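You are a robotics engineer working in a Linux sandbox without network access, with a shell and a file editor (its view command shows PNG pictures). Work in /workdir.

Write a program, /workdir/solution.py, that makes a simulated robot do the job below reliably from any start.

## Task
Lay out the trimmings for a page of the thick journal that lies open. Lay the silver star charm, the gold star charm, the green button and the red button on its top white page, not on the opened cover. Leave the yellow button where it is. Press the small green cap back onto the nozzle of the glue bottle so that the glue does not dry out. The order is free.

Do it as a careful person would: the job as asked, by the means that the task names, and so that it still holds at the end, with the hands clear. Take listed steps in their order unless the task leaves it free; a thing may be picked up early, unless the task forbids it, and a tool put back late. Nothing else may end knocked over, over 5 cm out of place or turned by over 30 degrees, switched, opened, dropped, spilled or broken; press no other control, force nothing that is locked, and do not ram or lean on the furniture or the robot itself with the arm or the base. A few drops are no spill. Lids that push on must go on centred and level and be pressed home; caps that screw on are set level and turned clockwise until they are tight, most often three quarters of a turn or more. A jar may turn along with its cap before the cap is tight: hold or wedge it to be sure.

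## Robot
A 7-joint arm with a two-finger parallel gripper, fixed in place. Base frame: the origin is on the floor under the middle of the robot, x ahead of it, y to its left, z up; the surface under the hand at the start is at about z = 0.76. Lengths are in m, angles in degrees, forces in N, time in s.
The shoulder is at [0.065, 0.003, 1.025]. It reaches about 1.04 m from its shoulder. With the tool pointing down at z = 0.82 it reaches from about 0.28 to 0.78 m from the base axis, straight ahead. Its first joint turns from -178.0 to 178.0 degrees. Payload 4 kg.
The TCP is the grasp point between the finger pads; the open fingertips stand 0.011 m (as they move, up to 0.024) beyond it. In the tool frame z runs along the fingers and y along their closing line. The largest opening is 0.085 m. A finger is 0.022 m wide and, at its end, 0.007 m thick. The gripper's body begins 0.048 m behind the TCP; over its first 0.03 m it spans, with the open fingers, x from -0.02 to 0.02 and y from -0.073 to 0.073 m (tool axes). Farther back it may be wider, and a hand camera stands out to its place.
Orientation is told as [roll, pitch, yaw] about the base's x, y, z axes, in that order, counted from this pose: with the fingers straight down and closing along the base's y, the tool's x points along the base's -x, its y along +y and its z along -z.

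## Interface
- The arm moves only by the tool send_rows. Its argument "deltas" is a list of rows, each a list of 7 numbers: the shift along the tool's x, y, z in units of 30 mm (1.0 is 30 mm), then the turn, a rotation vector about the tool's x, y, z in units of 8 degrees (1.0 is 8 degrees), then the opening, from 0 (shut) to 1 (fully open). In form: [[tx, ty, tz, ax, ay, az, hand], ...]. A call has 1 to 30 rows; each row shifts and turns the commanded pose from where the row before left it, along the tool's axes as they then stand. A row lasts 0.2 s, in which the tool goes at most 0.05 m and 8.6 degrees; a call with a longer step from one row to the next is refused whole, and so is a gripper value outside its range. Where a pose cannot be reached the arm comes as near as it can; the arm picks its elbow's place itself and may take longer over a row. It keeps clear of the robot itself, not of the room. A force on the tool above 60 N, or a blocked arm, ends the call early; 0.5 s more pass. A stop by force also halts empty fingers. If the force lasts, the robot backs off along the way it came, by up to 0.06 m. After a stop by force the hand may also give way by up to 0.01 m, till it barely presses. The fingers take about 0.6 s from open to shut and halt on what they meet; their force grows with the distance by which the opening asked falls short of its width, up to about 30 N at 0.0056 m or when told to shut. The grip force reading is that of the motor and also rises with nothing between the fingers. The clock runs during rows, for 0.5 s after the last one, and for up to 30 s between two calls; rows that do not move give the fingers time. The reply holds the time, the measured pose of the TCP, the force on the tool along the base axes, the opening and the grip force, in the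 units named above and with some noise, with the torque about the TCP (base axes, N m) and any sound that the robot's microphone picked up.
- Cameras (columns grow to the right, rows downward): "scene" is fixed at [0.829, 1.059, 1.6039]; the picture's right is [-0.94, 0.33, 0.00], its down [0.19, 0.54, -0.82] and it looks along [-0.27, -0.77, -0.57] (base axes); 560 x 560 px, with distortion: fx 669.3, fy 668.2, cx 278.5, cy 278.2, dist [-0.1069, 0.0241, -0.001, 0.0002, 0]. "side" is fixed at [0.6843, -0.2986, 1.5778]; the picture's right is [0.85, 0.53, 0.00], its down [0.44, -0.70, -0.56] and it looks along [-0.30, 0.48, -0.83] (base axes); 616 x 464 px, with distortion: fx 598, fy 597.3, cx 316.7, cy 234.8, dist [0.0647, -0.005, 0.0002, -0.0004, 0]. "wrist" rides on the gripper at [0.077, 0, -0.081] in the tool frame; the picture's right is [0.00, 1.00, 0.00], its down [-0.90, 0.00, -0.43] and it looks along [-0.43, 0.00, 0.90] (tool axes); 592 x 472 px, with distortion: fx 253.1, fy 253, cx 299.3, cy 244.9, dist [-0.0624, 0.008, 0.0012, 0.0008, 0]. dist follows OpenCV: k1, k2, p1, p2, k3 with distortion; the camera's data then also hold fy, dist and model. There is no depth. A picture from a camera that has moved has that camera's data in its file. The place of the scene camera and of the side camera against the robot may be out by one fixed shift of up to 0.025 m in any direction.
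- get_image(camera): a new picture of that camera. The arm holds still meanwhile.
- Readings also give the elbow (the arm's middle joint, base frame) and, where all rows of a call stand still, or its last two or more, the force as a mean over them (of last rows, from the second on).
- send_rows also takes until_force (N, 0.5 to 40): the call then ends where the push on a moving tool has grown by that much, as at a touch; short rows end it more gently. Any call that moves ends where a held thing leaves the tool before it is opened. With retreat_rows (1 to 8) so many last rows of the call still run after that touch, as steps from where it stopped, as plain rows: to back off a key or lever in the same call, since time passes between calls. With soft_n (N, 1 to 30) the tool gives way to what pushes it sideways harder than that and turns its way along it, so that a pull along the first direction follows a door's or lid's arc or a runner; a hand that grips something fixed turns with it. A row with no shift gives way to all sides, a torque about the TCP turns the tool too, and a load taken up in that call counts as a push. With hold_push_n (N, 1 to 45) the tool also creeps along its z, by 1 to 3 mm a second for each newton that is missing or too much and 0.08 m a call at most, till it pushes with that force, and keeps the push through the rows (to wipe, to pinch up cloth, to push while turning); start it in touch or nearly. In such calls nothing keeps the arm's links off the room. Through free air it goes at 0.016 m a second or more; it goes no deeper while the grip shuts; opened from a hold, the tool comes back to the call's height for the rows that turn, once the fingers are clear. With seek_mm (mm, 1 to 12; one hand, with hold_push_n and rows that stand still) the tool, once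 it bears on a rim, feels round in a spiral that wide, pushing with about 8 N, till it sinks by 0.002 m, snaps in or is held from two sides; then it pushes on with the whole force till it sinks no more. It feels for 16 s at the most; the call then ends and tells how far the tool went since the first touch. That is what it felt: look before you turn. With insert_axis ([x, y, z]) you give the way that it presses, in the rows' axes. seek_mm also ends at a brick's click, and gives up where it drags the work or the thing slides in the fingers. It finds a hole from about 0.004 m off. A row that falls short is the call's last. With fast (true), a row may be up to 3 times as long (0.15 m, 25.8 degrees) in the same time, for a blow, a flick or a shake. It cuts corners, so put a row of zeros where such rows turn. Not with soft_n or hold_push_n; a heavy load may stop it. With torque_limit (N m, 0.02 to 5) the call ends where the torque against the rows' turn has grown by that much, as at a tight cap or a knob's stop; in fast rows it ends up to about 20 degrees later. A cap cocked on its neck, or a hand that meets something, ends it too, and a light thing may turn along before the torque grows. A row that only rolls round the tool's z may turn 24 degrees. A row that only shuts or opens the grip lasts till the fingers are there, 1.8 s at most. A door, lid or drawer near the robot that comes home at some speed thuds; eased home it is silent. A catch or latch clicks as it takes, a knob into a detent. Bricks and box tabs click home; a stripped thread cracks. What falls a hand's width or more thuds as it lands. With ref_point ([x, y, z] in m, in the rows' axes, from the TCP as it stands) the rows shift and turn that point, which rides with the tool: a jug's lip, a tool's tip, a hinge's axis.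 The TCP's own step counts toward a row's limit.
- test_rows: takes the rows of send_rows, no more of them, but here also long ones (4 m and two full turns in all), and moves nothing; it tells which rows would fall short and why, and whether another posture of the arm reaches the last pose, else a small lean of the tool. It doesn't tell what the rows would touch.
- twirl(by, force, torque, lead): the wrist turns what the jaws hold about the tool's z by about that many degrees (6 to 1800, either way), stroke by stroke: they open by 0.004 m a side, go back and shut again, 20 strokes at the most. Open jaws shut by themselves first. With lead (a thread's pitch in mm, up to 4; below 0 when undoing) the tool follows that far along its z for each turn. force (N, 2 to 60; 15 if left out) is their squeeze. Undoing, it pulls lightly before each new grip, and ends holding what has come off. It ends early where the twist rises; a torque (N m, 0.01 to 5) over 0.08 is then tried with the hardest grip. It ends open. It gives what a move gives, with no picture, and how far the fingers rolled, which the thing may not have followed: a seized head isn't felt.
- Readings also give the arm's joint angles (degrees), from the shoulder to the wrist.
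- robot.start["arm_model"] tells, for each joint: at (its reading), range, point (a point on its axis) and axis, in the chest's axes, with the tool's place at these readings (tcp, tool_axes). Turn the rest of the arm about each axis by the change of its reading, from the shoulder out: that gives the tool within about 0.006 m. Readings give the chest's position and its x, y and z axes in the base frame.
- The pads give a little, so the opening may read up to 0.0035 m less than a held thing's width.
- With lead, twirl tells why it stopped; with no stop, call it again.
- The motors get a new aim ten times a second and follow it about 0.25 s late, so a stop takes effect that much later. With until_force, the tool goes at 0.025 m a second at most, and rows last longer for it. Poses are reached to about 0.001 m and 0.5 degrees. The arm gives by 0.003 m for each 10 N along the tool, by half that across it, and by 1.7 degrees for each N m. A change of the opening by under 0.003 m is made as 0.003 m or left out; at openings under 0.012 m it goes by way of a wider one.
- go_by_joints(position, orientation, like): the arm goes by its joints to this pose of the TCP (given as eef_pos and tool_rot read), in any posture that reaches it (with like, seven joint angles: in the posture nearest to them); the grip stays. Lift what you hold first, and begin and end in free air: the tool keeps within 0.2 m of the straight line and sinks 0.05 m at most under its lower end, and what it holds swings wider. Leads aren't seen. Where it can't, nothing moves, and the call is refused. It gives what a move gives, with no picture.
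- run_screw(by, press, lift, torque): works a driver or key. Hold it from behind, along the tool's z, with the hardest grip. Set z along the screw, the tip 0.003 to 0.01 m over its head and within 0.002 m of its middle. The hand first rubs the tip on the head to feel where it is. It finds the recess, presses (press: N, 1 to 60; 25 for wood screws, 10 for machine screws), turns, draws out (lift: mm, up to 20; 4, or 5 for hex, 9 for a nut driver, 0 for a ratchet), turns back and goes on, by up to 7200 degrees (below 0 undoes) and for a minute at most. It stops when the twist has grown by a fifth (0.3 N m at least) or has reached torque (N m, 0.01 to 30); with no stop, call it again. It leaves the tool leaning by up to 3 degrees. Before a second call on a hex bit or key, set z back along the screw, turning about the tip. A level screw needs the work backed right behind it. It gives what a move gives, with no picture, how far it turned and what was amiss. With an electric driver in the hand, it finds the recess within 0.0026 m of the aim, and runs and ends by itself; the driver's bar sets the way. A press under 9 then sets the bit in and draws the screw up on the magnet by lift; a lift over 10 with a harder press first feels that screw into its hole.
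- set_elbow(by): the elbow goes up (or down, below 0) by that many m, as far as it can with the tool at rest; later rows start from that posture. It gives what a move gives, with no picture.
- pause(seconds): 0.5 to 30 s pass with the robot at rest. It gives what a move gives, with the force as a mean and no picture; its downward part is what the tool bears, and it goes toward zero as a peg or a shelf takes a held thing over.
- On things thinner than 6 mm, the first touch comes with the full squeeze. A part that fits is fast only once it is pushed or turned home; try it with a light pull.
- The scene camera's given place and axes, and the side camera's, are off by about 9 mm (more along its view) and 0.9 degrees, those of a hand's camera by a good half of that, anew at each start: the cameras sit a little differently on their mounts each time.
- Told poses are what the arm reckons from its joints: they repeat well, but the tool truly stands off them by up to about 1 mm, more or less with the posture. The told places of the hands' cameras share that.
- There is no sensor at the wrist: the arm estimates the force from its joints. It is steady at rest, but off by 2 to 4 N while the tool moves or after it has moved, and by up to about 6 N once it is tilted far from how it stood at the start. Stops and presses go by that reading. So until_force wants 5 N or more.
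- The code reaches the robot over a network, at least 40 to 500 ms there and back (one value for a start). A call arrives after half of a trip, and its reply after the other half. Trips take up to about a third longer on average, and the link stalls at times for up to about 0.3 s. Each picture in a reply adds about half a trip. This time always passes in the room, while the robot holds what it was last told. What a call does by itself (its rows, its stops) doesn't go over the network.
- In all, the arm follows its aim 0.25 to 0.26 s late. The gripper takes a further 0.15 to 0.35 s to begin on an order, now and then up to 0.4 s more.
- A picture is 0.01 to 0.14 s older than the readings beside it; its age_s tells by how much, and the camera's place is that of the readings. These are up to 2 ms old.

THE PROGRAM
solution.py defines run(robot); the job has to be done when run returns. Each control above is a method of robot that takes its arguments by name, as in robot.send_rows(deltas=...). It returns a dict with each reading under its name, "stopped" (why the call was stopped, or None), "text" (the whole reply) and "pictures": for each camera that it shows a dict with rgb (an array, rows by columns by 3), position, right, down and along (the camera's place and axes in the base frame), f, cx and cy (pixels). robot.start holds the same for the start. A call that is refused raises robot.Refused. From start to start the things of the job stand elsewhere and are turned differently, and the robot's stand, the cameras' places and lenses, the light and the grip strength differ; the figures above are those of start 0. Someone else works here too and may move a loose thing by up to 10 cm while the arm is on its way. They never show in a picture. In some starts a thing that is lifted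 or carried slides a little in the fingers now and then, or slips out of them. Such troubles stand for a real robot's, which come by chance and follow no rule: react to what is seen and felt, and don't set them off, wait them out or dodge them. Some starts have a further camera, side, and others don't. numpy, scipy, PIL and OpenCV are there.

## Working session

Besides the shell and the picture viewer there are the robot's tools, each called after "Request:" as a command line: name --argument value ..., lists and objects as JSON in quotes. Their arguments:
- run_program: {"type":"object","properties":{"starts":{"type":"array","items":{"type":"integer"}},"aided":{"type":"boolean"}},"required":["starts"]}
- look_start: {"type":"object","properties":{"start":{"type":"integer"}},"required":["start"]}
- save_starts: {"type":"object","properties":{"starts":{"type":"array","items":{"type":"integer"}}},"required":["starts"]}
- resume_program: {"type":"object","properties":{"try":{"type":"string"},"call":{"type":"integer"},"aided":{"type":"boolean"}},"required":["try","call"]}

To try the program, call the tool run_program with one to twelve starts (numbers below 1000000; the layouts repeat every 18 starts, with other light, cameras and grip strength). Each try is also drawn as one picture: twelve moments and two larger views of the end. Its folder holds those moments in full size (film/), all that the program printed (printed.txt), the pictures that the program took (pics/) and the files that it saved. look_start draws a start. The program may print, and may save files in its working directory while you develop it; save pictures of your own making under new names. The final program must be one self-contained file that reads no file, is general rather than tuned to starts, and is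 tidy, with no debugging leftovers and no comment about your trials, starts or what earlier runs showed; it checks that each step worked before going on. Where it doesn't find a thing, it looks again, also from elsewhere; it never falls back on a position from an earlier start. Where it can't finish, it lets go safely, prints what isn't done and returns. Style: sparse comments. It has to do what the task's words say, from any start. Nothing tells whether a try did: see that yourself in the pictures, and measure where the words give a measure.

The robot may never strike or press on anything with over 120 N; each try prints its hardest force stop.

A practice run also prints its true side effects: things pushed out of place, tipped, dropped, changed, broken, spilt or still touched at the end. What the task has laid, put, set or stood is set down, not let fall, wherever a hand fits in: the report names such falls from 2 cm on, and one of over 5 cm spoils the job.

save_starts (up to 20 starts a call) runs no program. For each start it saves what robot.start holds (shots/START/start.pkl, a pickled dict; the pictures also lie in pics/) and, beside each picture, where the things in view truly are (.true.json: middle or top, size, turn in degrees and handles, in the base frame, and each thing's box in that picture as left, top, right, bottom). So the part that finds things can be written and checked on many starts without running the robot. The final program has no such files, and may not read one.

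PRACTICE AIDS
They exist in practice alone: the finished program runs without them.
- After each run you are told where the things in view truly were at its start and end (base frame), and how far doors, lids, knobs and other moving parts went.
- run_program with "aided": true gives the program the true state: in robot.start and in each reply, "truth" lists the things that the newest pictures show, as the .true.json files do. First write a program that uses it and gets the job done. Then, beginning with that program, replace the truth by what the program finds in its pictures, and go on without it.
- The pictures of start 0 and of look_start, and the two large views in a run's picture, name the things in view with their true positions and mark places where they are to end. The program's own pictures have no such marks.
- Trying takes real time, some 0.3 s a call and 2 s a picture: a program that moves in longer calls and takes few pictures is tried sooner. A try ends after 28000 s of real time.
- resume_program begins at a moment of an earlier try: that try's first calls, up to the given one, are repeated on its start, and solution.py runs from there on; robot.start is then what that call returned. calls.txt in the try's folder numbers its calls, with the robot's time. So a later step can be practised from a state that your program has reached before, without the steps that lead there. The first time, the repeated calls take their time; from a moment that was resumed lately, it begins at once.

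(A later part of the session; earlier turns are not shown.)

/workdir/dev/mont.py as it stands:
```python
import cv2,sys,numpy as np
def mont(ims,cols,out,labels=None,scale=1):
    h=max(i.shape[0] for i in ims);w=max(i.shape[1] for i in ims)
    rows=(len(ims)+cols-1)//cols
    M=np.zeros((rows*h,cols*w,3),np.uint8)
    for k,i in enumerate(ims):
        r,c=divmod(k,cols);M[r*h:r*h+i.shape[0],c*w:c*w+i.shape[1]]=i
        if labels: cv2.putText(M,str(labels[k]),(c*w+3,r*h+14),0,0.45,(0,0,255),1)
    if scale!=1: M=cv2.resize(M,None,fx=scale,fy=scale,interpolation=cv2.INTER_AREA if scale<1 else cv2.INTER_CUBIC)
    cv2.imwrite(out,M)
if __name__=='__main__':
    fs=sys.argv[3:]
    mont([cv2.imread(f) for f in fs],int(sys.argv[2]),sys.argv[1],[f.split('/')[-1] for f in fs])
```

```bash
cd /workdir && cat src/h_job.py dev/hook.py dev/data.py dev/x_hold.py; ls runs
```

```text
# ---------------------------------------------------------------- the job

WANTED = ("star", "star", "green button", "red button")
AREA = np.array([0.2, -0.6]), np.array([0.95, 0.7])
LEVELS = (TABLE, TABLE + 0.015, 0.8, PAGE_Z)
SURVEY = ((0.5, 0.3, -90, 0), (0.48, 0.05, -90, 0), (0.48, -0.2, -90, 0), (0.42, -0.2, 0, 0), (0.44, -0.3, 90, 0),
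          (0.48, -0.05, 90, 0), (0.48, 0.2, 90, 0), (0.42, 0.42, 90, 0), (0.38, 0.36, 0, 20), (0.38, 0.1, 0, 20),
          (0.66, 0.15, 0, 25))
SPOTS = box((-0.023, 0.023), (-0.046, 0.0, 0.046), (0,))[:, :2]
CAP_SEAT, NOZZLE_TIP = TABLE + 0.1535, TABLE + 0.17


class Job:
    def __init__(self, robot):
        self.arm = Arm(robot)
        self.views, self.things, self.laid = [], [], []
        self.wood = self.page = self.bottle = self.taken = None
        self.capped = False

    # ---- looking

    def survey(self, levels, shift=(0, 0), z=HIGH):
        arm, views = self.arm, []
        for x, y, turn, lean in SURVEY:
            arm.move(hover_over(np.add((x, y), shift), orientation(turn, lean), z), turn, lean, within=0.02)
            views.append(arm.look())
        if not arm.mount.any():
            mount = calibrate(views)
            if mount is None:
                raise Trouble("the camera could not be calibrated")
            arm.mount, self.wood = mount, wood_colour(views)
            for view in views:
                view.remount(mount)
        self.views = views
        self.notice_page(views, *AREA)
        self.take_stock(views, *AREA, levels)

    def look_around(self, at, levels=LEVELS, radius=0.17):
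        arm, views = self.arm, []
        side = 1 if arm.turn > bearing(at) else -1
        for turn, lean in ((100 * side, 5), (0, 20), (-100 * side, 5)):
            turn += bearing(at)
            spot = SHOULDER[:2] + unit(at[:2] - SHOULDER[:2]) * max(apart(at, SHOULDER), 0.3)
            arm.move(hover_over(spot, orientation(turn, lean)), turn, lean, within=0.02)
            views.append(arm.look())
        self.views = self.views[-20:] + views
        low, high = np.maximum(at[:2] - radius, AREA[0]), np.minimum(at[:2] + radius, AREA[1])
        if self.page is not None and apart(self.page["at"], at) < 0.2:
            self.notice_page(views, self.page["at"][:2] - 0.11, self.page["at"][:2] + 0.11)
        self.take_stock(views, low, high, levels)

    def notice_page(self, views, low, high):
        page = find_page(views, self.wood, low, high)
        if page and page["score"] > 0.8:
            self.page = page
            return True
        return False

    def notice_bottle(self, views):
        """Update the bottle's place; tells whether it was seen."""
        found = find_bottle(views, CAPPED if self.capped else COLLAR, *AREA)
        if found:
            self.bottle = found["at"]
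        return bool(found)

    def take_stock(self, views, low, high, levels):
        """Replace what is known of a region by what the views show."""
        found = search_flat(views, low, high, levels)
        if not self.capped:
            found += search_cap(views, low, high, levels)
        self.notice_bottle(views)

        def stale(thing):
            inside = (low <= thing["at"][:2]).all() and (thing["at"][:2] <= high).all()
            searched = min(abs(thing["floor"] - z) for z in levels) < 0.016
            return inside and searched or any(apart(thing["at"], f["at"]) < 0.012 for f in found)

        self.things = [t for t in self.things if not stale(t)] + found
        for thing in found:
            if thing["floor"] < TABLE + 0.006:
                thing["at"][2] += TABLE - thing["floor"]
                thing["floor"] = TABLE

    def spot_place(self, spot):
        return self.page["at"] + spot @ page_frame(self.page)

    def is_laid(self, thing):
        return any(kind == thing["kind"] and apart(self.spot_place(spot), thing["at"]) < 0.02
                   for kind, spot in self.laid) and on_page(self.page, thing["at"], 0.016)

    def loose(self, kind):
        things = [t for t in self.things if t["kind"] == kind and not self.is_laid(t)]
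        return max(things, key=lambda t: t["score"] + 0.2 * (t["floor"] == TABLE), default=None)

    def missing(self):
        kinds = list(WANTED)
        for kind, _ in self.laid:
            kinds.remove(kind)
        return kinds

    # ---- moving things

    def choose(self, ways):
        """The best way that the robot confirms it can go."""
        for way in ways[:12]:
            angles = way["turn"], way["lean"]
            stops = [hover_over(way["goal"], orientation(*angles)), way["goal"] + NEAR * UP, way["goal"]]
            rows = self.arm.rows([(stop, *angles) for stop in stops], 0.1, 30)
            if "every row is in reach" in self.arm.robot.test_rows(deltas=rows)["text"]:
                return way
        raise Trouble("no way to reach it")

    def hover(self, way):
        self.arm.move(hover_over(way["goal"], orientation(way["turn"], way["lean"])), way["turn"], way["lean"], 0.01)

    def rise(self):
        arm = self.arm
        if arm.at[2] < HIGH - 0.05:
            if arm.at[2] < 0.9:
                arm.move(arm.at + NEAR * UP, within=0.02, step=0.02)
            arm.move(hover_over(arm.at, arm.axes), within=0.03)

    def turns_at(self, at, step=6):
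        return bearing(at) + np.arange(-150, 151, step)

    def neighbours(self, at, but=None):
        return [(functools.partial(gap_to_thing, thing=t), 0.004) for t in self.things
                if t is not but and apart(t["at"], at) < 0.08]

    def way_to_grasp(self, thing, width):
        at, is_cap = thing["at"], thing["kind"] == "cap"
        obstacles = self.neighbours(at, thing)
        if thing["floor"] == TABLE:
            obstacles.append((clutter_around(self.views, self.wood, thing), 0.004))
        if thing["floor"] < TABLE + 0.025 and self.page is not None:
            obstacles.append((functools.partial(gap_to_journal, page=self.page), 0.008))

        def preference(turn, lean, shift):
            cost = np.abs(turn - self.arm.turn) / 900 + (shift / 0.006) ** 2 * 0.4 + np.abs(lean) / 40
            if is_cap:
                over_nozzle = np.array([*self.bottle[:2], NOZZLE_TIP + 0.04])
                axes = orientation(np.full_like(lean, bearing(over_nozzle)), lean)
                return cost + 100 * (stretch(over_nozzle - 0.03 * axes[:, :, 2] + 0.012 * UP, axes) > FARTHEST)
            cost += ((0.011 - shift * np.sign(lean)) * np.sin(np.radians(lean)) / 0.0018) ** 2
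            if thing["kind"] == "star":
                cost += (wrapped(turn + 90 - thing["turn"], 36) / 12) ** 2 + (np.abs(shift) > 0.004)
            return cost

        tips = np.array([*at[:2], thing["floor"] + (0.005 if is_cap else 0)])
        leans = (-12, -6, 0, 6, 12, 18, 24) if is_cap else (-12, -8, -4, 0, 4, 8, 12)
        shifts = (-0.006, -0.003, 0, 0.003, 0.006)
        return self.choose(ways_in(tips, width, self.turns_at(at), leans, shifts, self.bottle, obstacles, preference))

    def find_again(self, view, thing, radius):
        """The thing in a single view, on the level that it is known to be on."""
        at = thing["at"]
        if thing["kind"] != "cap":
            found = find_outline(view, thing["kind"], at, radius)
            return found if found["score"] > 0.45 else None
        hints = hints_of_solid([view], CAP, at[2], at[:2] - radius, at[:2] + radius)
        found = [weigh_cap([view], np.array([*hint[:2], thing["floor"]]), 0.0003) for hint in hints]
        return max(filter(None, found), key=lambda f: f["score"], default=None)

    def approach(self, thing, width):
        """Come to just above a thing; returns the way in, aimed by a close look."""
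        arm = self.arm
        for _ in range(3):
            way, bottle = self.way_to_grasp(thing, width), self.bottle
            self.hover(way)
            self.notice_bottle([arm.look()])
            if bottle is not None and apart(bottle, self.bottle) < 0.003 or self.bottle is None:
                break
        arm.opening = width
        arm.move(way["goal"] + NEAR * UP, within=0.002)
        seen = self.find_again(arm.look(), thing, 0.008)
        if seen is None:
            raise Trouble(f"the {thing['kind']} is not where it was")
        way["goal"] = way["goal"] + (seen["at"] - thing["at"]) * (1, 1, 0)
        thing["at"] = np.array([*seen["at"][:2], thing["at"][2]])
        return way

    def pick(self, thing):
        arm, is_cap = self.arm, thing["kind"] == "cap"
        way = self.approach(thing, 0.022 if is_cap else 0.029)
        arm.move(way["goal"] + (0.022 if is_cap else 0.009) * UP, within=0.0006, step=0.02)
        if is_cap:
            if arm.feel_down(way["goal"][2]):
                raise Trouble("a finger met something")
        elif not arm.feel_down(way["goal"][2] - 0.006) or arm.at[2] > way["goal"][2] + 0.0025:
            raise Trouble("the fingers did not get down beside it")
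        arm.grip(0)
        self.things = [t for t in self.things if t is not thing]
        if not (0.007 < arm.width < 0.015 if is_cap else 0.016 < arm.width < 0.025):
            arm.grip(0.029)
            raise Trouble(f"the {thing['kind']} was not caught")
        arm.holding = True
        self.taken = dict(way, goal=arm.at, kind=thing["kind"], held=(thing["at"] - arm.at) @ arm.axes)
        self.rise()

    def release(self):
        self.arm.grip(self.arm.width + 0.007)
        self.rise()

    def put_back(self):
        """Set what is held down where it was taken."""
        self.hover(self.taken)
        self.arm.move(self.taken["goal"] + NEAR * UP)
        self.arm.feel_down(self.taken["goal"][2] - 0.005)
        self.release()

    def way_to_page(self):
        others = [t["at"] for t in self.things] + [self.spot_place(spot) for _, spot in self.laid]
        free = [s for s in SPOTS if all(apart(self.spot_place(s), at) > 0.032 for at in others)]
        if not free:
            raise Trouble("no room on the page")
        spot = min(free, key=lambda s: apart(self.spot_place(s), SHOULDER))
        at = self.spot_place(spot)
        ways = ways_in(at, 0.029, self.turns_at(at, 10), np.arange(0, 25, 3), (0,), self.bottle, self.neighbours(at),
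                       lambda turn, lean, _: np.abs(turn - bearing(at)) / 200 + lean / 10)
        return spot, self.choose(ways)

    def lay(self):
        arm = self.arm
        for _ in range(3):
            (spot, way), page, bottle = self.way_to_page(), self.page, self.bottle
            self.hover(way)
            view = arm.look()
            self.notice_bottle([view])
            if not self.notice_page([view], page["at"][:2] - 0.11, page["at"][:2] + 0.11):
                self.look_around(page["at"], LEVELS[-1:])
            elif apart(page["at"], self.page["at"]) < 0.008 and (bottle is None or apart(bottle, self.bottle) < 0.01):
                break
        else:
            raise Trouble("the page is not in sight")
        arm.move(way["goal"] + NEAR * UP, within=0.002)
        if not arm.feel_down(way["goal"][2] - 0.01):
            raise Trouble("the page was not felt")
        floor = PAGE_Z + arm.at[2] - way["goal"][2]
        thing = dict(kind=self.taken["kind"], at=np.array([*way["tips"][:2], floor + HALF_THICK]), floor=floor, score=0)
        arm.grip(0.029)
        arm.move(way["goal"] + NEAR * UP, step=0.02)
        seen = self.find_again(arm.look(), thing, 0.012)
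        self.rise()
        if seen is None or not on_page(self.page, seen["at"], 0.016):
            raise Trouble("it is not seen on the page")
        self.laid.append((thing["kind"], page_frame(self.page) @ (seen["at"] - self.page["at"])))

    def check_page(self):
        """Keep as laid only what is seen on the page."""
        self.look_around(self.page["at"], LEVELS[-1:], 0.11)

        def seen(kind, spot):
            at = self.spot_place(spot) + 0.003 * UP
            return any(find_outline(view, kind, at, 0.008)["score"] > 0.3 for view in self.views[-3:])

        self.laid = [laid for laid in self.laid if seen(*laid)]

    # ---- the cap

    def over_nozzle(self, turn, height):
        """Where the TCP is when the held cap's rim is on the bottle's axis at that height."""
        axes = orientation(turn, self.taken["lean"])
        return np.array([*self.bottle[:2], height + 0.0105]) - axes @ self.taken["held"]

    def measure_bottle(self, turn):
        arm, lean = self.arm, self.taken["lean"]
        for _ in range(3):
            views, before = [], self.bottle
            for t in (turn + (90 if arm.turn > turn else -90), turn):
                goal = self.over_nozzle(t, NOZZLE_TIP + 0.025)
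                arm.move(hover_over(goal, orientation(t, lean), goal[2]), t, lean, within=0.004)
                views.append(arm.look())
            if not self.notice_bottle(views):
                self.rise()
                self.look_around(before, LEVELS[:1])
            elif apart(before, self.bottle) < 0.01:
                return
        raise Trouble("the bottle is not in sight")

    def press(self, most):
        """Push straight down in small steps until the cap snaps home, then take the load off."""
        arm, touch, pushed = self.arm, self.arm.at, np.zeros(3)
        rest = arm.reading["force"][2]
        while not arm.snapped and arm.reading["force"][2] - rest < most and touch[2] - arm.at[2] < 0.006 \
                and pushed[2] > -0.06:
            step = 0.6 * (touch - arm.at) * (1, 1, 0) - 0.002 * UP
            pushed += step
            arm.send(arm.rows([(arm.at + step, arm.turn, arm.lean)]))
        if pushed.any():
            arm.send(arm.rows([(arm.at - pushed + (arm.at - touch), arm.turn, arm.lean)], 0.005))

    def cap_is_on(self):
        """Look at the nozzle from close above, with the fingers open."""
        arm = self.arm
        arm.move(arm.at + 0.04 * UP, step=0.02)
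        arm.grip(0.0865)
        return find_bottle([arm.look()], CAPPED, self.bottle[:2] - 0.02, self.bottle[:2] + 0.02) is not None

    def cap_bottle(self):
        arm = self.arm
        turn = bearing(self.bottle)
        self.measure_bottle(turn)
        arm.move(self.over_nozzle(turn, NOZZLE_TIP + 0.006), within=0.0006, step=0.02)
        arm.snapped = False
        seat = self.over_nozzle(turn, CAP_SEAT)[2]
        if not arm.feel_down(seat - 0.012) or arm.at[2] > seat + 0.008:
            raise Trouble("the cap did not go over the nozzle")
        self.press(26)
        arm.grip(0.026)
        self.capped = self.cap_is_on()
        if not self.capped:
            raise Trouble("the cap is not seen on the nozzle")
        if not arm.snapped:
            print("no snap")
        self.rise()

    def finish(self):
        self.arm.move([0.45, 0.1, HIGH], 0, 0, within=0.02)

    def seek(self, kind):
        """The thing of that kind that is still to be moved, looking for it again if need be."""
        if self.loose(kind) is None:
            self.survey(LEVELS, (0.04, 0.06), HIGH - 0.03)
        if self.loose(kind) is None:
            raise Trouble(f"no {kind} was found")
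        return self.loose(kind)

    def attempt(self, kind):
        thing = self.seek(kind)
        try:
            self.pick(thing)
            self.cap_bottle() if kind == "cap" else self.lay()
        except Trouble as trouble:
            print(f"{kind}: {trouble}")
            where = self.arm.at
            self.rise()
            if self.arm.holding:
                self.put_back()
                where = thing["at"]
            self.arm.opening = 0.0865
            self.look_around(where)


def run(robot):
    job = Job(robot)
    job.arm.unfold()
    job.survey(LEVELS[:1])
    for _ in range(12):
        if not job.missing():
            job.check_page()
            if not job.missing():
                break
        job.attempt(job.missing()[0])
    for _ in range(4):
        if not job.capped:
            job.attempt("cap")
    job.finish()


# ======== dev hook
import pickle, time, traceback
_LOG, _TXT = [], []
def _note(*a): _TXT.append(' '.join(str(np.round(x,4).tolist()) if isinstance(x,(np.ndarray,float,np.floating)) else str(x) for x in a))
def _wrap(cls,name,after):
    f=getattr(cls,name)
    def g(self,*a,**k):
        t=time.process_time()
        try: r=f(self,*a,**k)
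        except Exception as e:
            _note('  !',name,repr(e)); raise
        after(self,r,a,k,time.process_time()-t); return r
    setattr(cls,name,g)
def _tr(r):
    return [(t['name'][:6],t.get('centre',t.get('top')),t.get('tilt')) for t in r.get('truth',[]) if t['name'] in('star charm','button','glue cap','glue bottle')]
def _st(a): 
    r=a.reading; return f"at {r['eef_pos']} turn {a.turn:.0f} lean {a.lean:.1f} w {r['grip_width']} F {r['force']} q {[round(x) for x in r['joint angles']]} t {r['time']} {(r['stopped'] or '')[:70]} {r['text'].partition('heard')[2][:30]}"
_wrap(Arm,'send',lambda s,r,a,k,t:_note('    send',len(a[0]),k or '',_st(s)))
def _look(s,r,a,k,t):
    _LOG.append(dict(rgb=r.rgb,told_at=r.told_at,told_axes=r.told_axes,focal=r.focal,middle=r.middle,dist=r.dist,tool=r.tool,width=r.width,mount=s.mount,time=s.reading['time'])); _note('   look',len(_LOG)-1)
_wrap(Arm,'look',_look)
_wrap(Job,'take_stock',lambda s,r,a,k,t:_note('stock',f'{t:.1f}s',[(x['kind'],x['at'].round(4).tolist(),round(x['score'],2),x.get('heading')) for x in s.things],'bottle',s.bottle))
_wrap(Job,'notice_page',lambda s,r,a,k,t:_note('page',f'{t:.1f}s',r,s.page and (s.page['at'].round(4).tolist(),round(np.degrees(s.page['turn'])),round(s.page['score'],2))))
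_wrap(Job,'notice_bottle',lambda s,r,a,k,t:_note('  bottle',r,s.bottle))
_wrap(Job,'choose',lambda s,r,a,k,t:_note('  way',r['goal'],r['turn'],r['lean'],r['shift'],'cost',r['cost'],'rank',[w is r for w in a[0]].index(True)))
_wrap(Job,'find_again',lambda s,r,a,k,t:_note('  again',a[1]['kind'],r and (((r['at']-a[1]['at'])*1000).round(1).tolist(),round(r['score'],2))))
for _n in ('pick','lay','cap_bottle','check_page','put_back'): _wrap(Job,_n,lambda s,r,a,k,t,_n=_n:_note('DONE',_n,[k for k,_ in s.laid],s.arm.snapped))
_run=run
def run(robot):
    try: _run(robot)
    except Exception: print(traceback.format_exc()[-900:])
    finally:
        open('log.txt','w').write('\n'.join(_TXT)+'\n'); pickle.dump(_LOG,open('views.pkl','wb'))
import glob,pickle,sys,numpy as np,cv2,os
sys.path.insert(0,'/workdir/dev')
from mont import mont
np.set_printoptions(precision=4,suppress=True,linewidth=200)
def build():
    src=''.join(open(f).read() for f in sorted(glob.glob('/workdir/src/*.py')))
    open('/workdir/dev/sol.py','w').write(src)
build()
import sol as S
from scipy.spatial.transform import Rotation as Rot
def mkview(r,mount=np.zeros(6)):
    st=r['state']
    R=Rot.from_euler('xyz',st['tool_rot'],degrees=True).as_matrix()@np.diag([-1.,1.,-1.])
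    return S.View(r['pictures']['wrist'],mount,(np.array(st['eef_pos']),R),st['grip_width'])
def surveys(sel=None,cal=True):
    for d in sorted(glob.glob('/workdir/runs/00[56]_start*')):
        s=int(d.split('start')[1])
        if sel and s not in sel: continue
        L=pickle.load(open(d+'/log.pkl','rb'))
        T={}
        for t in L[0]['start_truth']+[t for r in L for t in r['truth']]:
            p=t.get('centre',t.get('top'))
            if not any(k[0]==t['name'] and np.linalg.norm(np.array(k[1])-p)<0.004 for k in T): T[(t['name'],tuple(p))]=t
        m=np.load(d+'/mount.npy') if cal else np.zeros(6)
        yield s,d,[mkview(r,m) for r in L],list(T.values())
def show(ims,cols,labels=None,scale=1,out='/workdir/v.png'):
    mont([np.ascontiguousarray((i if i.ndim==3 else np.dstack([i]*3))[:,:,::-1]).astype(np.uint8) for i in ims],cols,out,labels,scale)
def tr(T,name): return [t for t in T if t['name']==name]
def load(run):
    d=glob.glob(f'/workdir/runs/{run}*')[0]; V=[]
    L=pickle.load(open(d+'/views.pkl','rb'))
    for r in L:
        v=S.View.__new__(S.View); v.__dict__.update({k:r[k] for k in r if k!='mount'}); v.blobs=None; v.remount(L[-1]['mount']); V.append(v)
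    return V
def _run(robot):
    job=Job(robot); a=job.arm; a.unfold(); job.survey(LEVELS[:1])
    rise=job.rise
    for kind in ('star','star','green button'):
        for _ in range(2):
            th=job.loose(kind); job.rise=lambda: None
            try: job.pick(th); break
            except Trouble as e: print(e); rise(); job.look_around(th['at'],LEVELS[:1])
        out=[]
        try:
            a.move(a.at+0.015*UP,step=0.02)
            for i in range(10):
                r=robot.get_image(camera='wrist'); v=a.look()
                t=min([t for t in r['truth'] if 'centre' in t],key=lambda t:np.linalg.norm(np.array(t['centre'])-a.at))
                out.append(f"{a.reading['time']:.0f}s {a.width*1000:.1f} z{(t['centre'][2]-a.at[2])*1000:.1f} t{t.get('tilt')}")
                d=0.012*(-1)**i
                a.move(a.at+[0,d,0]); a.move(a.at+[0,-d,0])
            a.feel_down(0.775)
        except Trouble as e: out.append(f"{e} {a.reading['time']}")
        print(kind,' | '.join(out)); a.grip(0.029); rise()
002_start0
003_start1
004_start1
005_start18
005_start19
005_start20
005_start21
005_start22
005_start23
005_start24
005_start25
005_start26
006_start27
006_start28
006_start29
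006_start30
006_start31
006_start32
006_start33
006_start34
006_start35
007_start2
008_start0
009_start1
009_start2
009_start3
009_start4
009_start5
009_start6
010_start2
010_start3
010_start4
```

View /workdir/start0/pics/000_side.png

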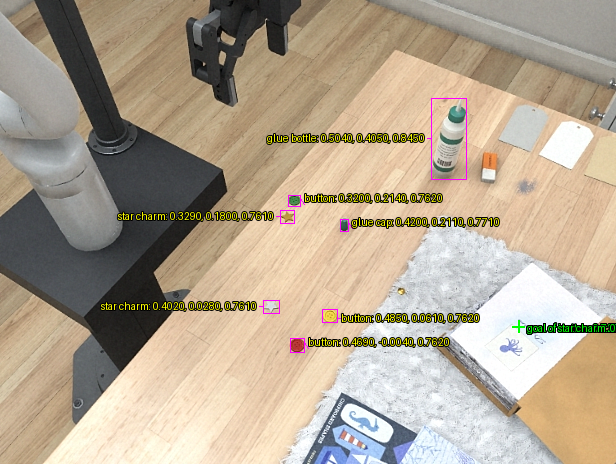

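```bash
cd /workdir && ls runs/009_start4 runs/009_start4/film; cat runs/009_start4/log.txt | cut -c1-230 | head -120
```

```text
runs/009_start4:
calls.txt
film
film.png
log.txt
pics
printed.txt
solution.py
views.pkl

runs/009_start4/film:
00_0s.png
01_20s.png
02_31s.png
03_71s.png
04_91s.png
05_103s.png
06_126s.png
07_141s.png
08_169s.png
09_199s.png
10_222s.png
11_257s.png
    send 13  at [0.4993, 0.3003, 1.0504] turn -90 lean -0.2 w 0.0852 F [-1.8, -0.5, -0.2] q [42, 31, 15, 64, -8, 86, -119] t 10.1  
   look 0
    send 6  at [0.4808, 0.0493, 1.0512] turn -90 lean -0.1 w 0.0852 F [-1.3, -0.6, -0.6] q [21, 16, 20, 87, -6, 78, -91] t 12.5  
   look 1
    send 6  at [0.4809, -0.1992, 1.0509] turn -90 lean 0.1 w 0.0852 F [0.5, -0.2, 0.2] q [-8, 23, 27, 79, -10, 81, -55] t 15.5  
   look 2
    send 12  at [0.4194, -0.2003, 1.0493] turn -0 lean -0.1 w 0.0852 F [-0.7, -0.2, -0.1] q [-20, 14, 11, 89, -3, 76, 32] t 19.6  
   look 3
    send 13  at [0.4407, -0.3001, 1.0499] turn 90 lean 0.3 w 0.0852 F [-2.3, 0.8, 1.6] q [-40, 25, -3, 74, 1, 82, 128] t 23.3  
   look 4
    send 6  at [0.4802, -0.0488, 1.0494] turn 90 lean -0.2 w 0.0852 F [-1.0, -1.4, -1.7] q [-15, 17, -11, 86, 3, 77, 94] t 25.6  
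   look 5
    send 6  at [0.4817, 0.1987, 1.0499] turn 90 lean -0.1 w 0.0852 F [-1.1, -1.4, 0.9] q [13, 23, -18, 78, 7, 80, 59] t 28.7  
   look 6
    send 6  at [0.4203, 0.42, 1.0502] turn 90 lean 0.0 w 0.0852 F [-1.1, -0.1, -2.0] q [40, 36, -19, 57, 11, 89, 33] t 30.9  
   look 7
    send 13  at [0.3795, 0.3603, 1.0512] turn -0 lean 20.0 w 0.0852 F [-0.6, -1.6, 1.7] q [59, 16, -1, 90, 19, 64, -66] t 34.6  
   look 8
    send 6  at [0.3804, 0.101, 1.0499] turn -0 lean 19.9 w 0.0852 F [-0.8, -1.1, 0.1] q [43, -9, 15, 117, 14, 54, -34] t 37.6  
   look 9
    send 7  at [0.6583, 0.1504, 1.0509] turn 0 lean 25.0 w 0.0852 F [-0.2, 1.0, 0.8] q [29, 26, 18, 78, -3, 53, -13] t 40.8  
   look 10
page 6.5s True ([0.7128, 0.125, 0.822], 285, 0.96)
  bottle True [0.3644, 0.4657, 0.8986]
stock 15.1s [('yellow button', [0.4302, -0.0798, 0.762], 0.91, None), ('red button', [0.5184, 0.1052, 0.762], 0.91, None), ('green button', [0.4383, 0.0081, 0.762], 0.89, None), ('star', [0.3993, 0.306, 0.762], 0.85, None), ('star
  way [0.3993, 0.306, 0.7834] 0.0467 0.0 0.0 cost 0.0003 rank 0
    send 7  at [0.4017, 0.3062, 1.0492] turn -0 lean 0.0 w 0.0852 F [-1.3, -0.8, -0.2] q [51, 21, 14, 80, -5, 79, -37] t 68.3  
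   look 11
  bottle True [0.364, 0.4656, 0.8985]
    send 5  at [0.3993, 0.306, 0.828] turn -0 lean 0.0 w 0.0288 F [-1.3, -0.8, 0.3] q [50, 36, 12, 102, -10, 43, -33] t 71.1  
   look 12
  again star None
  ! pick Trouble('the star is not where it was')
    send 3  at [0.399, 0.3066, 0.8736] turn -0 lean 0.1 w 0.0288 F [-2.3, -0.2, -0.5] q [51, 31, 13, 100, -8, 50, -34] t 73.0  
    send 4  at [0.3984, 0.3056, 1.0496] turn -0 lean 0.3 w 0.0288 F [-0.9, -0.3, -0.1] q [51, 20, 14, 81, -5, 79, -38] t 74.5  
    send 8  at [0.3999, 0.3065, 1.0501] turn -58 lean 4.9 w 0.0848 F [-1.0, -0.7, -0.7] q [63, 22, 27, 80, -5, 81, -95] t 76.8  
   look 13
    send 14  at [0.3987, 0.3053, 1.0496] turn 42 lean 20.3 w 0.0848 F [-0.6, -0.5, 1.0] q [50, 7, 9, 102, -2, 51, 2] t 80.6  
   look 14
    send 14  at [0.4001, 0.3064, 1.0496] turn 142 lean 5.1 w 0.0848 F [-2.5, 0.6, 0.0] q [35, 22, -5, 79, -3, 81, 102] t 84.5  
   look 15
  bottle True [0.3644, 0.4653, 0.8989]
stock 5.5s [('yellow button', [0.4302, -0.0798, 0.762], 0.91, None), ('red button', [0.5184, 0.1052, 0.762], 0.91, None), ('green button', [0.4383, 0.0081, 0.762], 0.89, None), ('cap', [0.3654, 0.07, 0.7705], 0.9, None), ('star', 
  way [0.3772, 0.3705, 0.7834] 145.4339 0.0 0.0 cost 0.2282 rank 0
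    send 2  at [0.3769, 0.3714, 1.0502] turn 145 lean 0.0 w 0.0848 F [-0.9, -1.2, -0.9] q [45, 25, -7, 74, 3, 82, 94] t 92.1  
   look 16
  bottle True [0.3646, 0.4658, 0.8985]
    send 5  at [0.3778, 0.3708, 0.8284] turn 145 lean 0.1 w 0.0288 F [1.3, -1.4, -1.6] q [46, 39, -6, 95, 5, 47, 92] t 94.2  
   look 17
  again star ([1.5, -0.3, 0.0], 0.89)
    send 2  at [0.3792, 0.3696, 0.792] turn 145 lean -0.2 w 0.0288 F [-0.7, -0.6, 0.3] q [46, 42, -5, 97, 6, 41, 91] t 95.7  
    send 1  at [0.3783, 0.3709, 0.7922] turn 145 lean 0.3 w 0.0288 F [-0.9, -1.6, 0.3] q [45, 42, -6, 97, 5, 41, 92] t 96.6  
    send 1  at [0.3783, 0.3705, 0.7922] turn 145 lean 0.2 w 0.0288 F [-0.7, -1.8, -0.3] q [45, 42, -6, 96, 6, 42, 91] t 97.5  
    send 4 {'until_force': 6} at [0.3783, 0.3704, 0.7837] turn 145 lean 0.2 w 0.0288 F [-1.4, -0.5, 1.2] q [45, 43, -6, 97, 6, 41, 91] t 99.1 stopped in row 4: the force on the tool changed by as much as was aske 
    send 2  at [0.3782, 0.37, 0.7841] turn 145 lean 0.2 w 0.0216 F [-0.8, 1.2, 3.2] q [45, 43, -6, 97, 6, 41, 91] t 101.6  
    send 3  at [0.378, 0.3695, 0.8282] turn 145 lean 0.3 w 0.0216 F [-0.7, -0.8, -0.4] q [44, 38, -7, 96, 6, 46, 91] t 102.9  
    send 5  at [0.3766, 0.3698, 1.05] turn 145 lean 0.0 w 0.0216 F [-1.4, -0.6, -0.5] q [44, 25, -8, 73, 4, 82, 93] t 104.6  
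DONE pick [] False
  way [0.6623, 0.1349, 0.8454] 12.6277 0.0 0.0 cost 0.0 rank 0
    send 18  at [0.664, 0.1363, 1.0491] turn 13 lean 0.4 w 0.0216 F [-0.5, -1.0, 0.5] q [19, 47, 22, 36, -16, 99, 7] t 109.2  
   look 18
  bottle True [0.3645, 0.4654, 0.8984]
page 1.0s True ([0.7194, 0.126, 0.822], 286, 0.97)
  ! send Trouble('it slipped from the fingers')
  ! lay Trouble('it slipped from the fingers')
    send 3  at [0.6612, 0.1353, 0.9373] turn 13 lean 0.5 w 0.0 F [-0.6, -1.7, 0.8] q [22, 47, 22, 56, -17, 79, 10] t 113.3  
    send 3  at [0.6603, 0.1353, 1.0493] turn 13 lean 0.4 w 0.0 F [-1.1, -0.5, -2.4] q [20, 46, 22, 38, -16, 98, 7] t 114.6  
    send 14  at [0.6606, 0.1351, 1.0494] turn 113 lean 5.1 w 0.0848 F [0.4, 0.5, 0.8] q [11, 47, 3, 34, -7, 99, 103] t 118.1  
   look 19
    send 14  at [0.6611, 0.1346, 1.0488] turn 12 lean 19.8 w 0.0848 F [-0.2, -1.5, -0.7] q [26, 29, 24, 72, -16, 62, 10] t 122.0  
   look 20
    send 14  at [0.6606, 0.1355, 1.0507] turn -87 lean 5.3 w 0.0848 F [-0.1, -2.0, -0.7] q [27, 50, 44, 34, -27, 103, -89] t 125.9  
   look 21
page 0.9s True ([0.7154, 0.1253, 0.822], 285, 0.96)
  bottle False [0.3645, 0.4654, 0.8984]
stock 4.8s [('yellow button', [0.4302, -0.0798, 0.762], 0.91, None), ('green button', [0.4383, 0.0081, 0.762], 0.89, None), ('cap', [0.3654, 0.07, 0.7705], 0.9, None), ('star', [0.3524, 0.1644, 0.762], 0.8, None), ('red button', [
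  way [0.3524, 0.1644, 0.7834] -90.6588 0.0 0.0 cost 0.0069 rank 0
    send 7  at [0.3524, 0.1644, 1.0502] turn -91 lean 0.1 w 0.0848 F [-1.1, -1.5, -1.2] q [74, 5, 49, 102, -4, 75, -114] t 135.2  
   look 22
  bottle True [0.3639, 0.4659, 0.8985]
    send 5  at [0.3526, 0.1654, 0.8288] turn -91 lean -0.0 w 0.0284 F [-0.5, 0.5, -1.1] q [59, 28, 39, 126, -30, 36, -88] t 138.1  
   look 23
  again star ([-0.5, 0.9, 0.0], 0.91)
    send 2  at [0.3515, 0.1655, 0.7923] turn -91 lean -0.1 w 0.0284 F [-2.1, -1.4, -0.7] q [54, 33, 33, 127, -37, 30, -82] t 139.5  
    send 4 {'until_force': 6} at [0.3522, 0.1659, 0.7838] turn -90 lean -0.1 w 0.0284 F [-3.0, -1.5, 0.6] q [52, 34, 32, 128, -38, 28, -81] t 141.1 stopped in row 4: the force on the tool changed by as much as was aske 
    send 2  at [0.3525, 0.1657, 0.7842] turn -91 lean 0.0 w 0.0216 F [-0.5, -0.9, 2.3] q [53, 34, 32, 128, -38, 28, -81] t 142.6  
    send 3  at [0.3524, 0.1654, 0.8293] turn -91 lean 0.0 w 0.0216 F [-0.3, -1.5, 0.4] q [59, 28, 39, 126, -30, 36, -88] t 144.1  
    send 5  at [0.3521, 0.1651, 1.0499] turn -91 lean -0.0 w 0.0216 F [-0.6, -0.7, -1.6] q [75, 5, 50, 102, -4, 75, -114] t 145.8  
DONE pick [] False
  way [0.6772, 0.0909, 0.8454] 8.3817 0.0 0.0 cost 0.0 rank 0
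  ! send Trouble('it slipped from the fingers')
  ! lay Trouble('it slipped from the fingers')
    send 10  at [0.5907, 0.1106, 1.0493] turn -88 lean 4.9 w 0.0852 F [-0.5, -1.7, -1.0] q [36, 38, 46, 61, -21, 91, -85] t 152.4  
   look 24
    send 14  at [0.5903, 0.1107, 1.0512] turn 12 lean 19.8 w 0.0852 F [-0.1, -1.5, -0.8] q [29, 19, 24, 87, -10, 56, 9] t 156.3  
   look 25
    send 14  at [0.5902, 0.1103, 1.0501] turn 112 lean 5.0 w 0.0852 F [-0.2, -1.0, 0.0] q [10, 33, 3, 60, -7, 88, 105] t 160.3  
   look 26
page 1.0s True ([0.7154, 0.1251, 0.822], 285, 0.96)
  bottle False [0.3639, 0.4659, 0.8985]
stock 6.7s [('yellow button', [0.4302, -0.0798, 0.762], 0.91, None), ('cap', [0.3654, 0.07, 0.7705], 0.9, None), ('red button', [0.5184, 0.1052, 0.762], 0.9, None), ('green button', [0.4385, 0.0081, 0.762], 0.87, None), ('star', [
  way [0.644, 0.1529, 0.8491] 104.6682 0.0 0.0 cost 0.0089 rank 0
    send 2  at [0.6446, 0.1528, 1.0507] turn 104 lean -0.0 w 0.0852 F [-0.9, -0.5, -0.2] q [17, 44, 6, 40, -4, 96, 92] t 170.0  
   look 27
  bottle False [0.3639, 0.4659, 0.8985]
    send 4  at [0.6443, 0.1534, 0.8927] turn 105 lean -0.2 w 0.0288 F [-1.4, -0.8, -0.6] q [18, 47, 6, 63, -4, 70, 93] t 172.3  
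   look 28
  again star ([0.0, -0.3, 0.0], 0.84)
    send 2  at [0.6439, 0.1525, 0.8582] turn 105 lean 0.1 w 0.0288 F [-0.8, -0.6, 0.3] q [17, 49, 5, 66, -4, 66, 93] t 173.9  
    send 4 {'until_force': 6} at [0.6442, 0.1528, 0.8459] turn 104 lean 0.0 w 0.0288 F [-2.6, -2.9, 4.6] q [17, 50, 5, 66, -4, 64, 93] t 175.4  : thud
  ! pick Trouble('the fingers did not get down beside it')
    send 3  at [0.6437, 0.1532, 0.8882] turn 105 lean 0.2 w 0.0288 F [-1.2, -0.9, -2.0] q [17, 47, 5, 64, -4, 68, 92] t 176.7  
    send 4  at [0.6436, 0.1531, 1.0491] turn 105 lean 0.0 w 0.0288 F [-1.8, -0.7, -1.8] q [17, 44, 6, 41, -4, 95, 92] t 178.3  
    send 2  at [0.6448, 0.1527, 1.0506] turn 114 lean 5.0 w 0.0852 F [-1.2, -0.8, -0.7] q [13, 45, 3, 38, -7, 98, 102] t 179.9  
   look 29
    send 14  at [0.6448, 0.153, 1.0509] turn 15 lean 20.3 w 0.0852 F [-2.4, -0.2, 1.0] q [29, 27, 24, 75, -15, 60, 11] t 183.7  
   look 30
    send 14  at [0.6441, 0.1525, 1.0493] turn -85 lean 5.3 w 0.0852 F [-2.2, -1.0, -1.7] q [31, 48, 45, 40, -26, 100, -88] t 187.6  
   look 31
page 0.9s True ([0.7166, 0.1236, 0.822], 285, 0.97)
```

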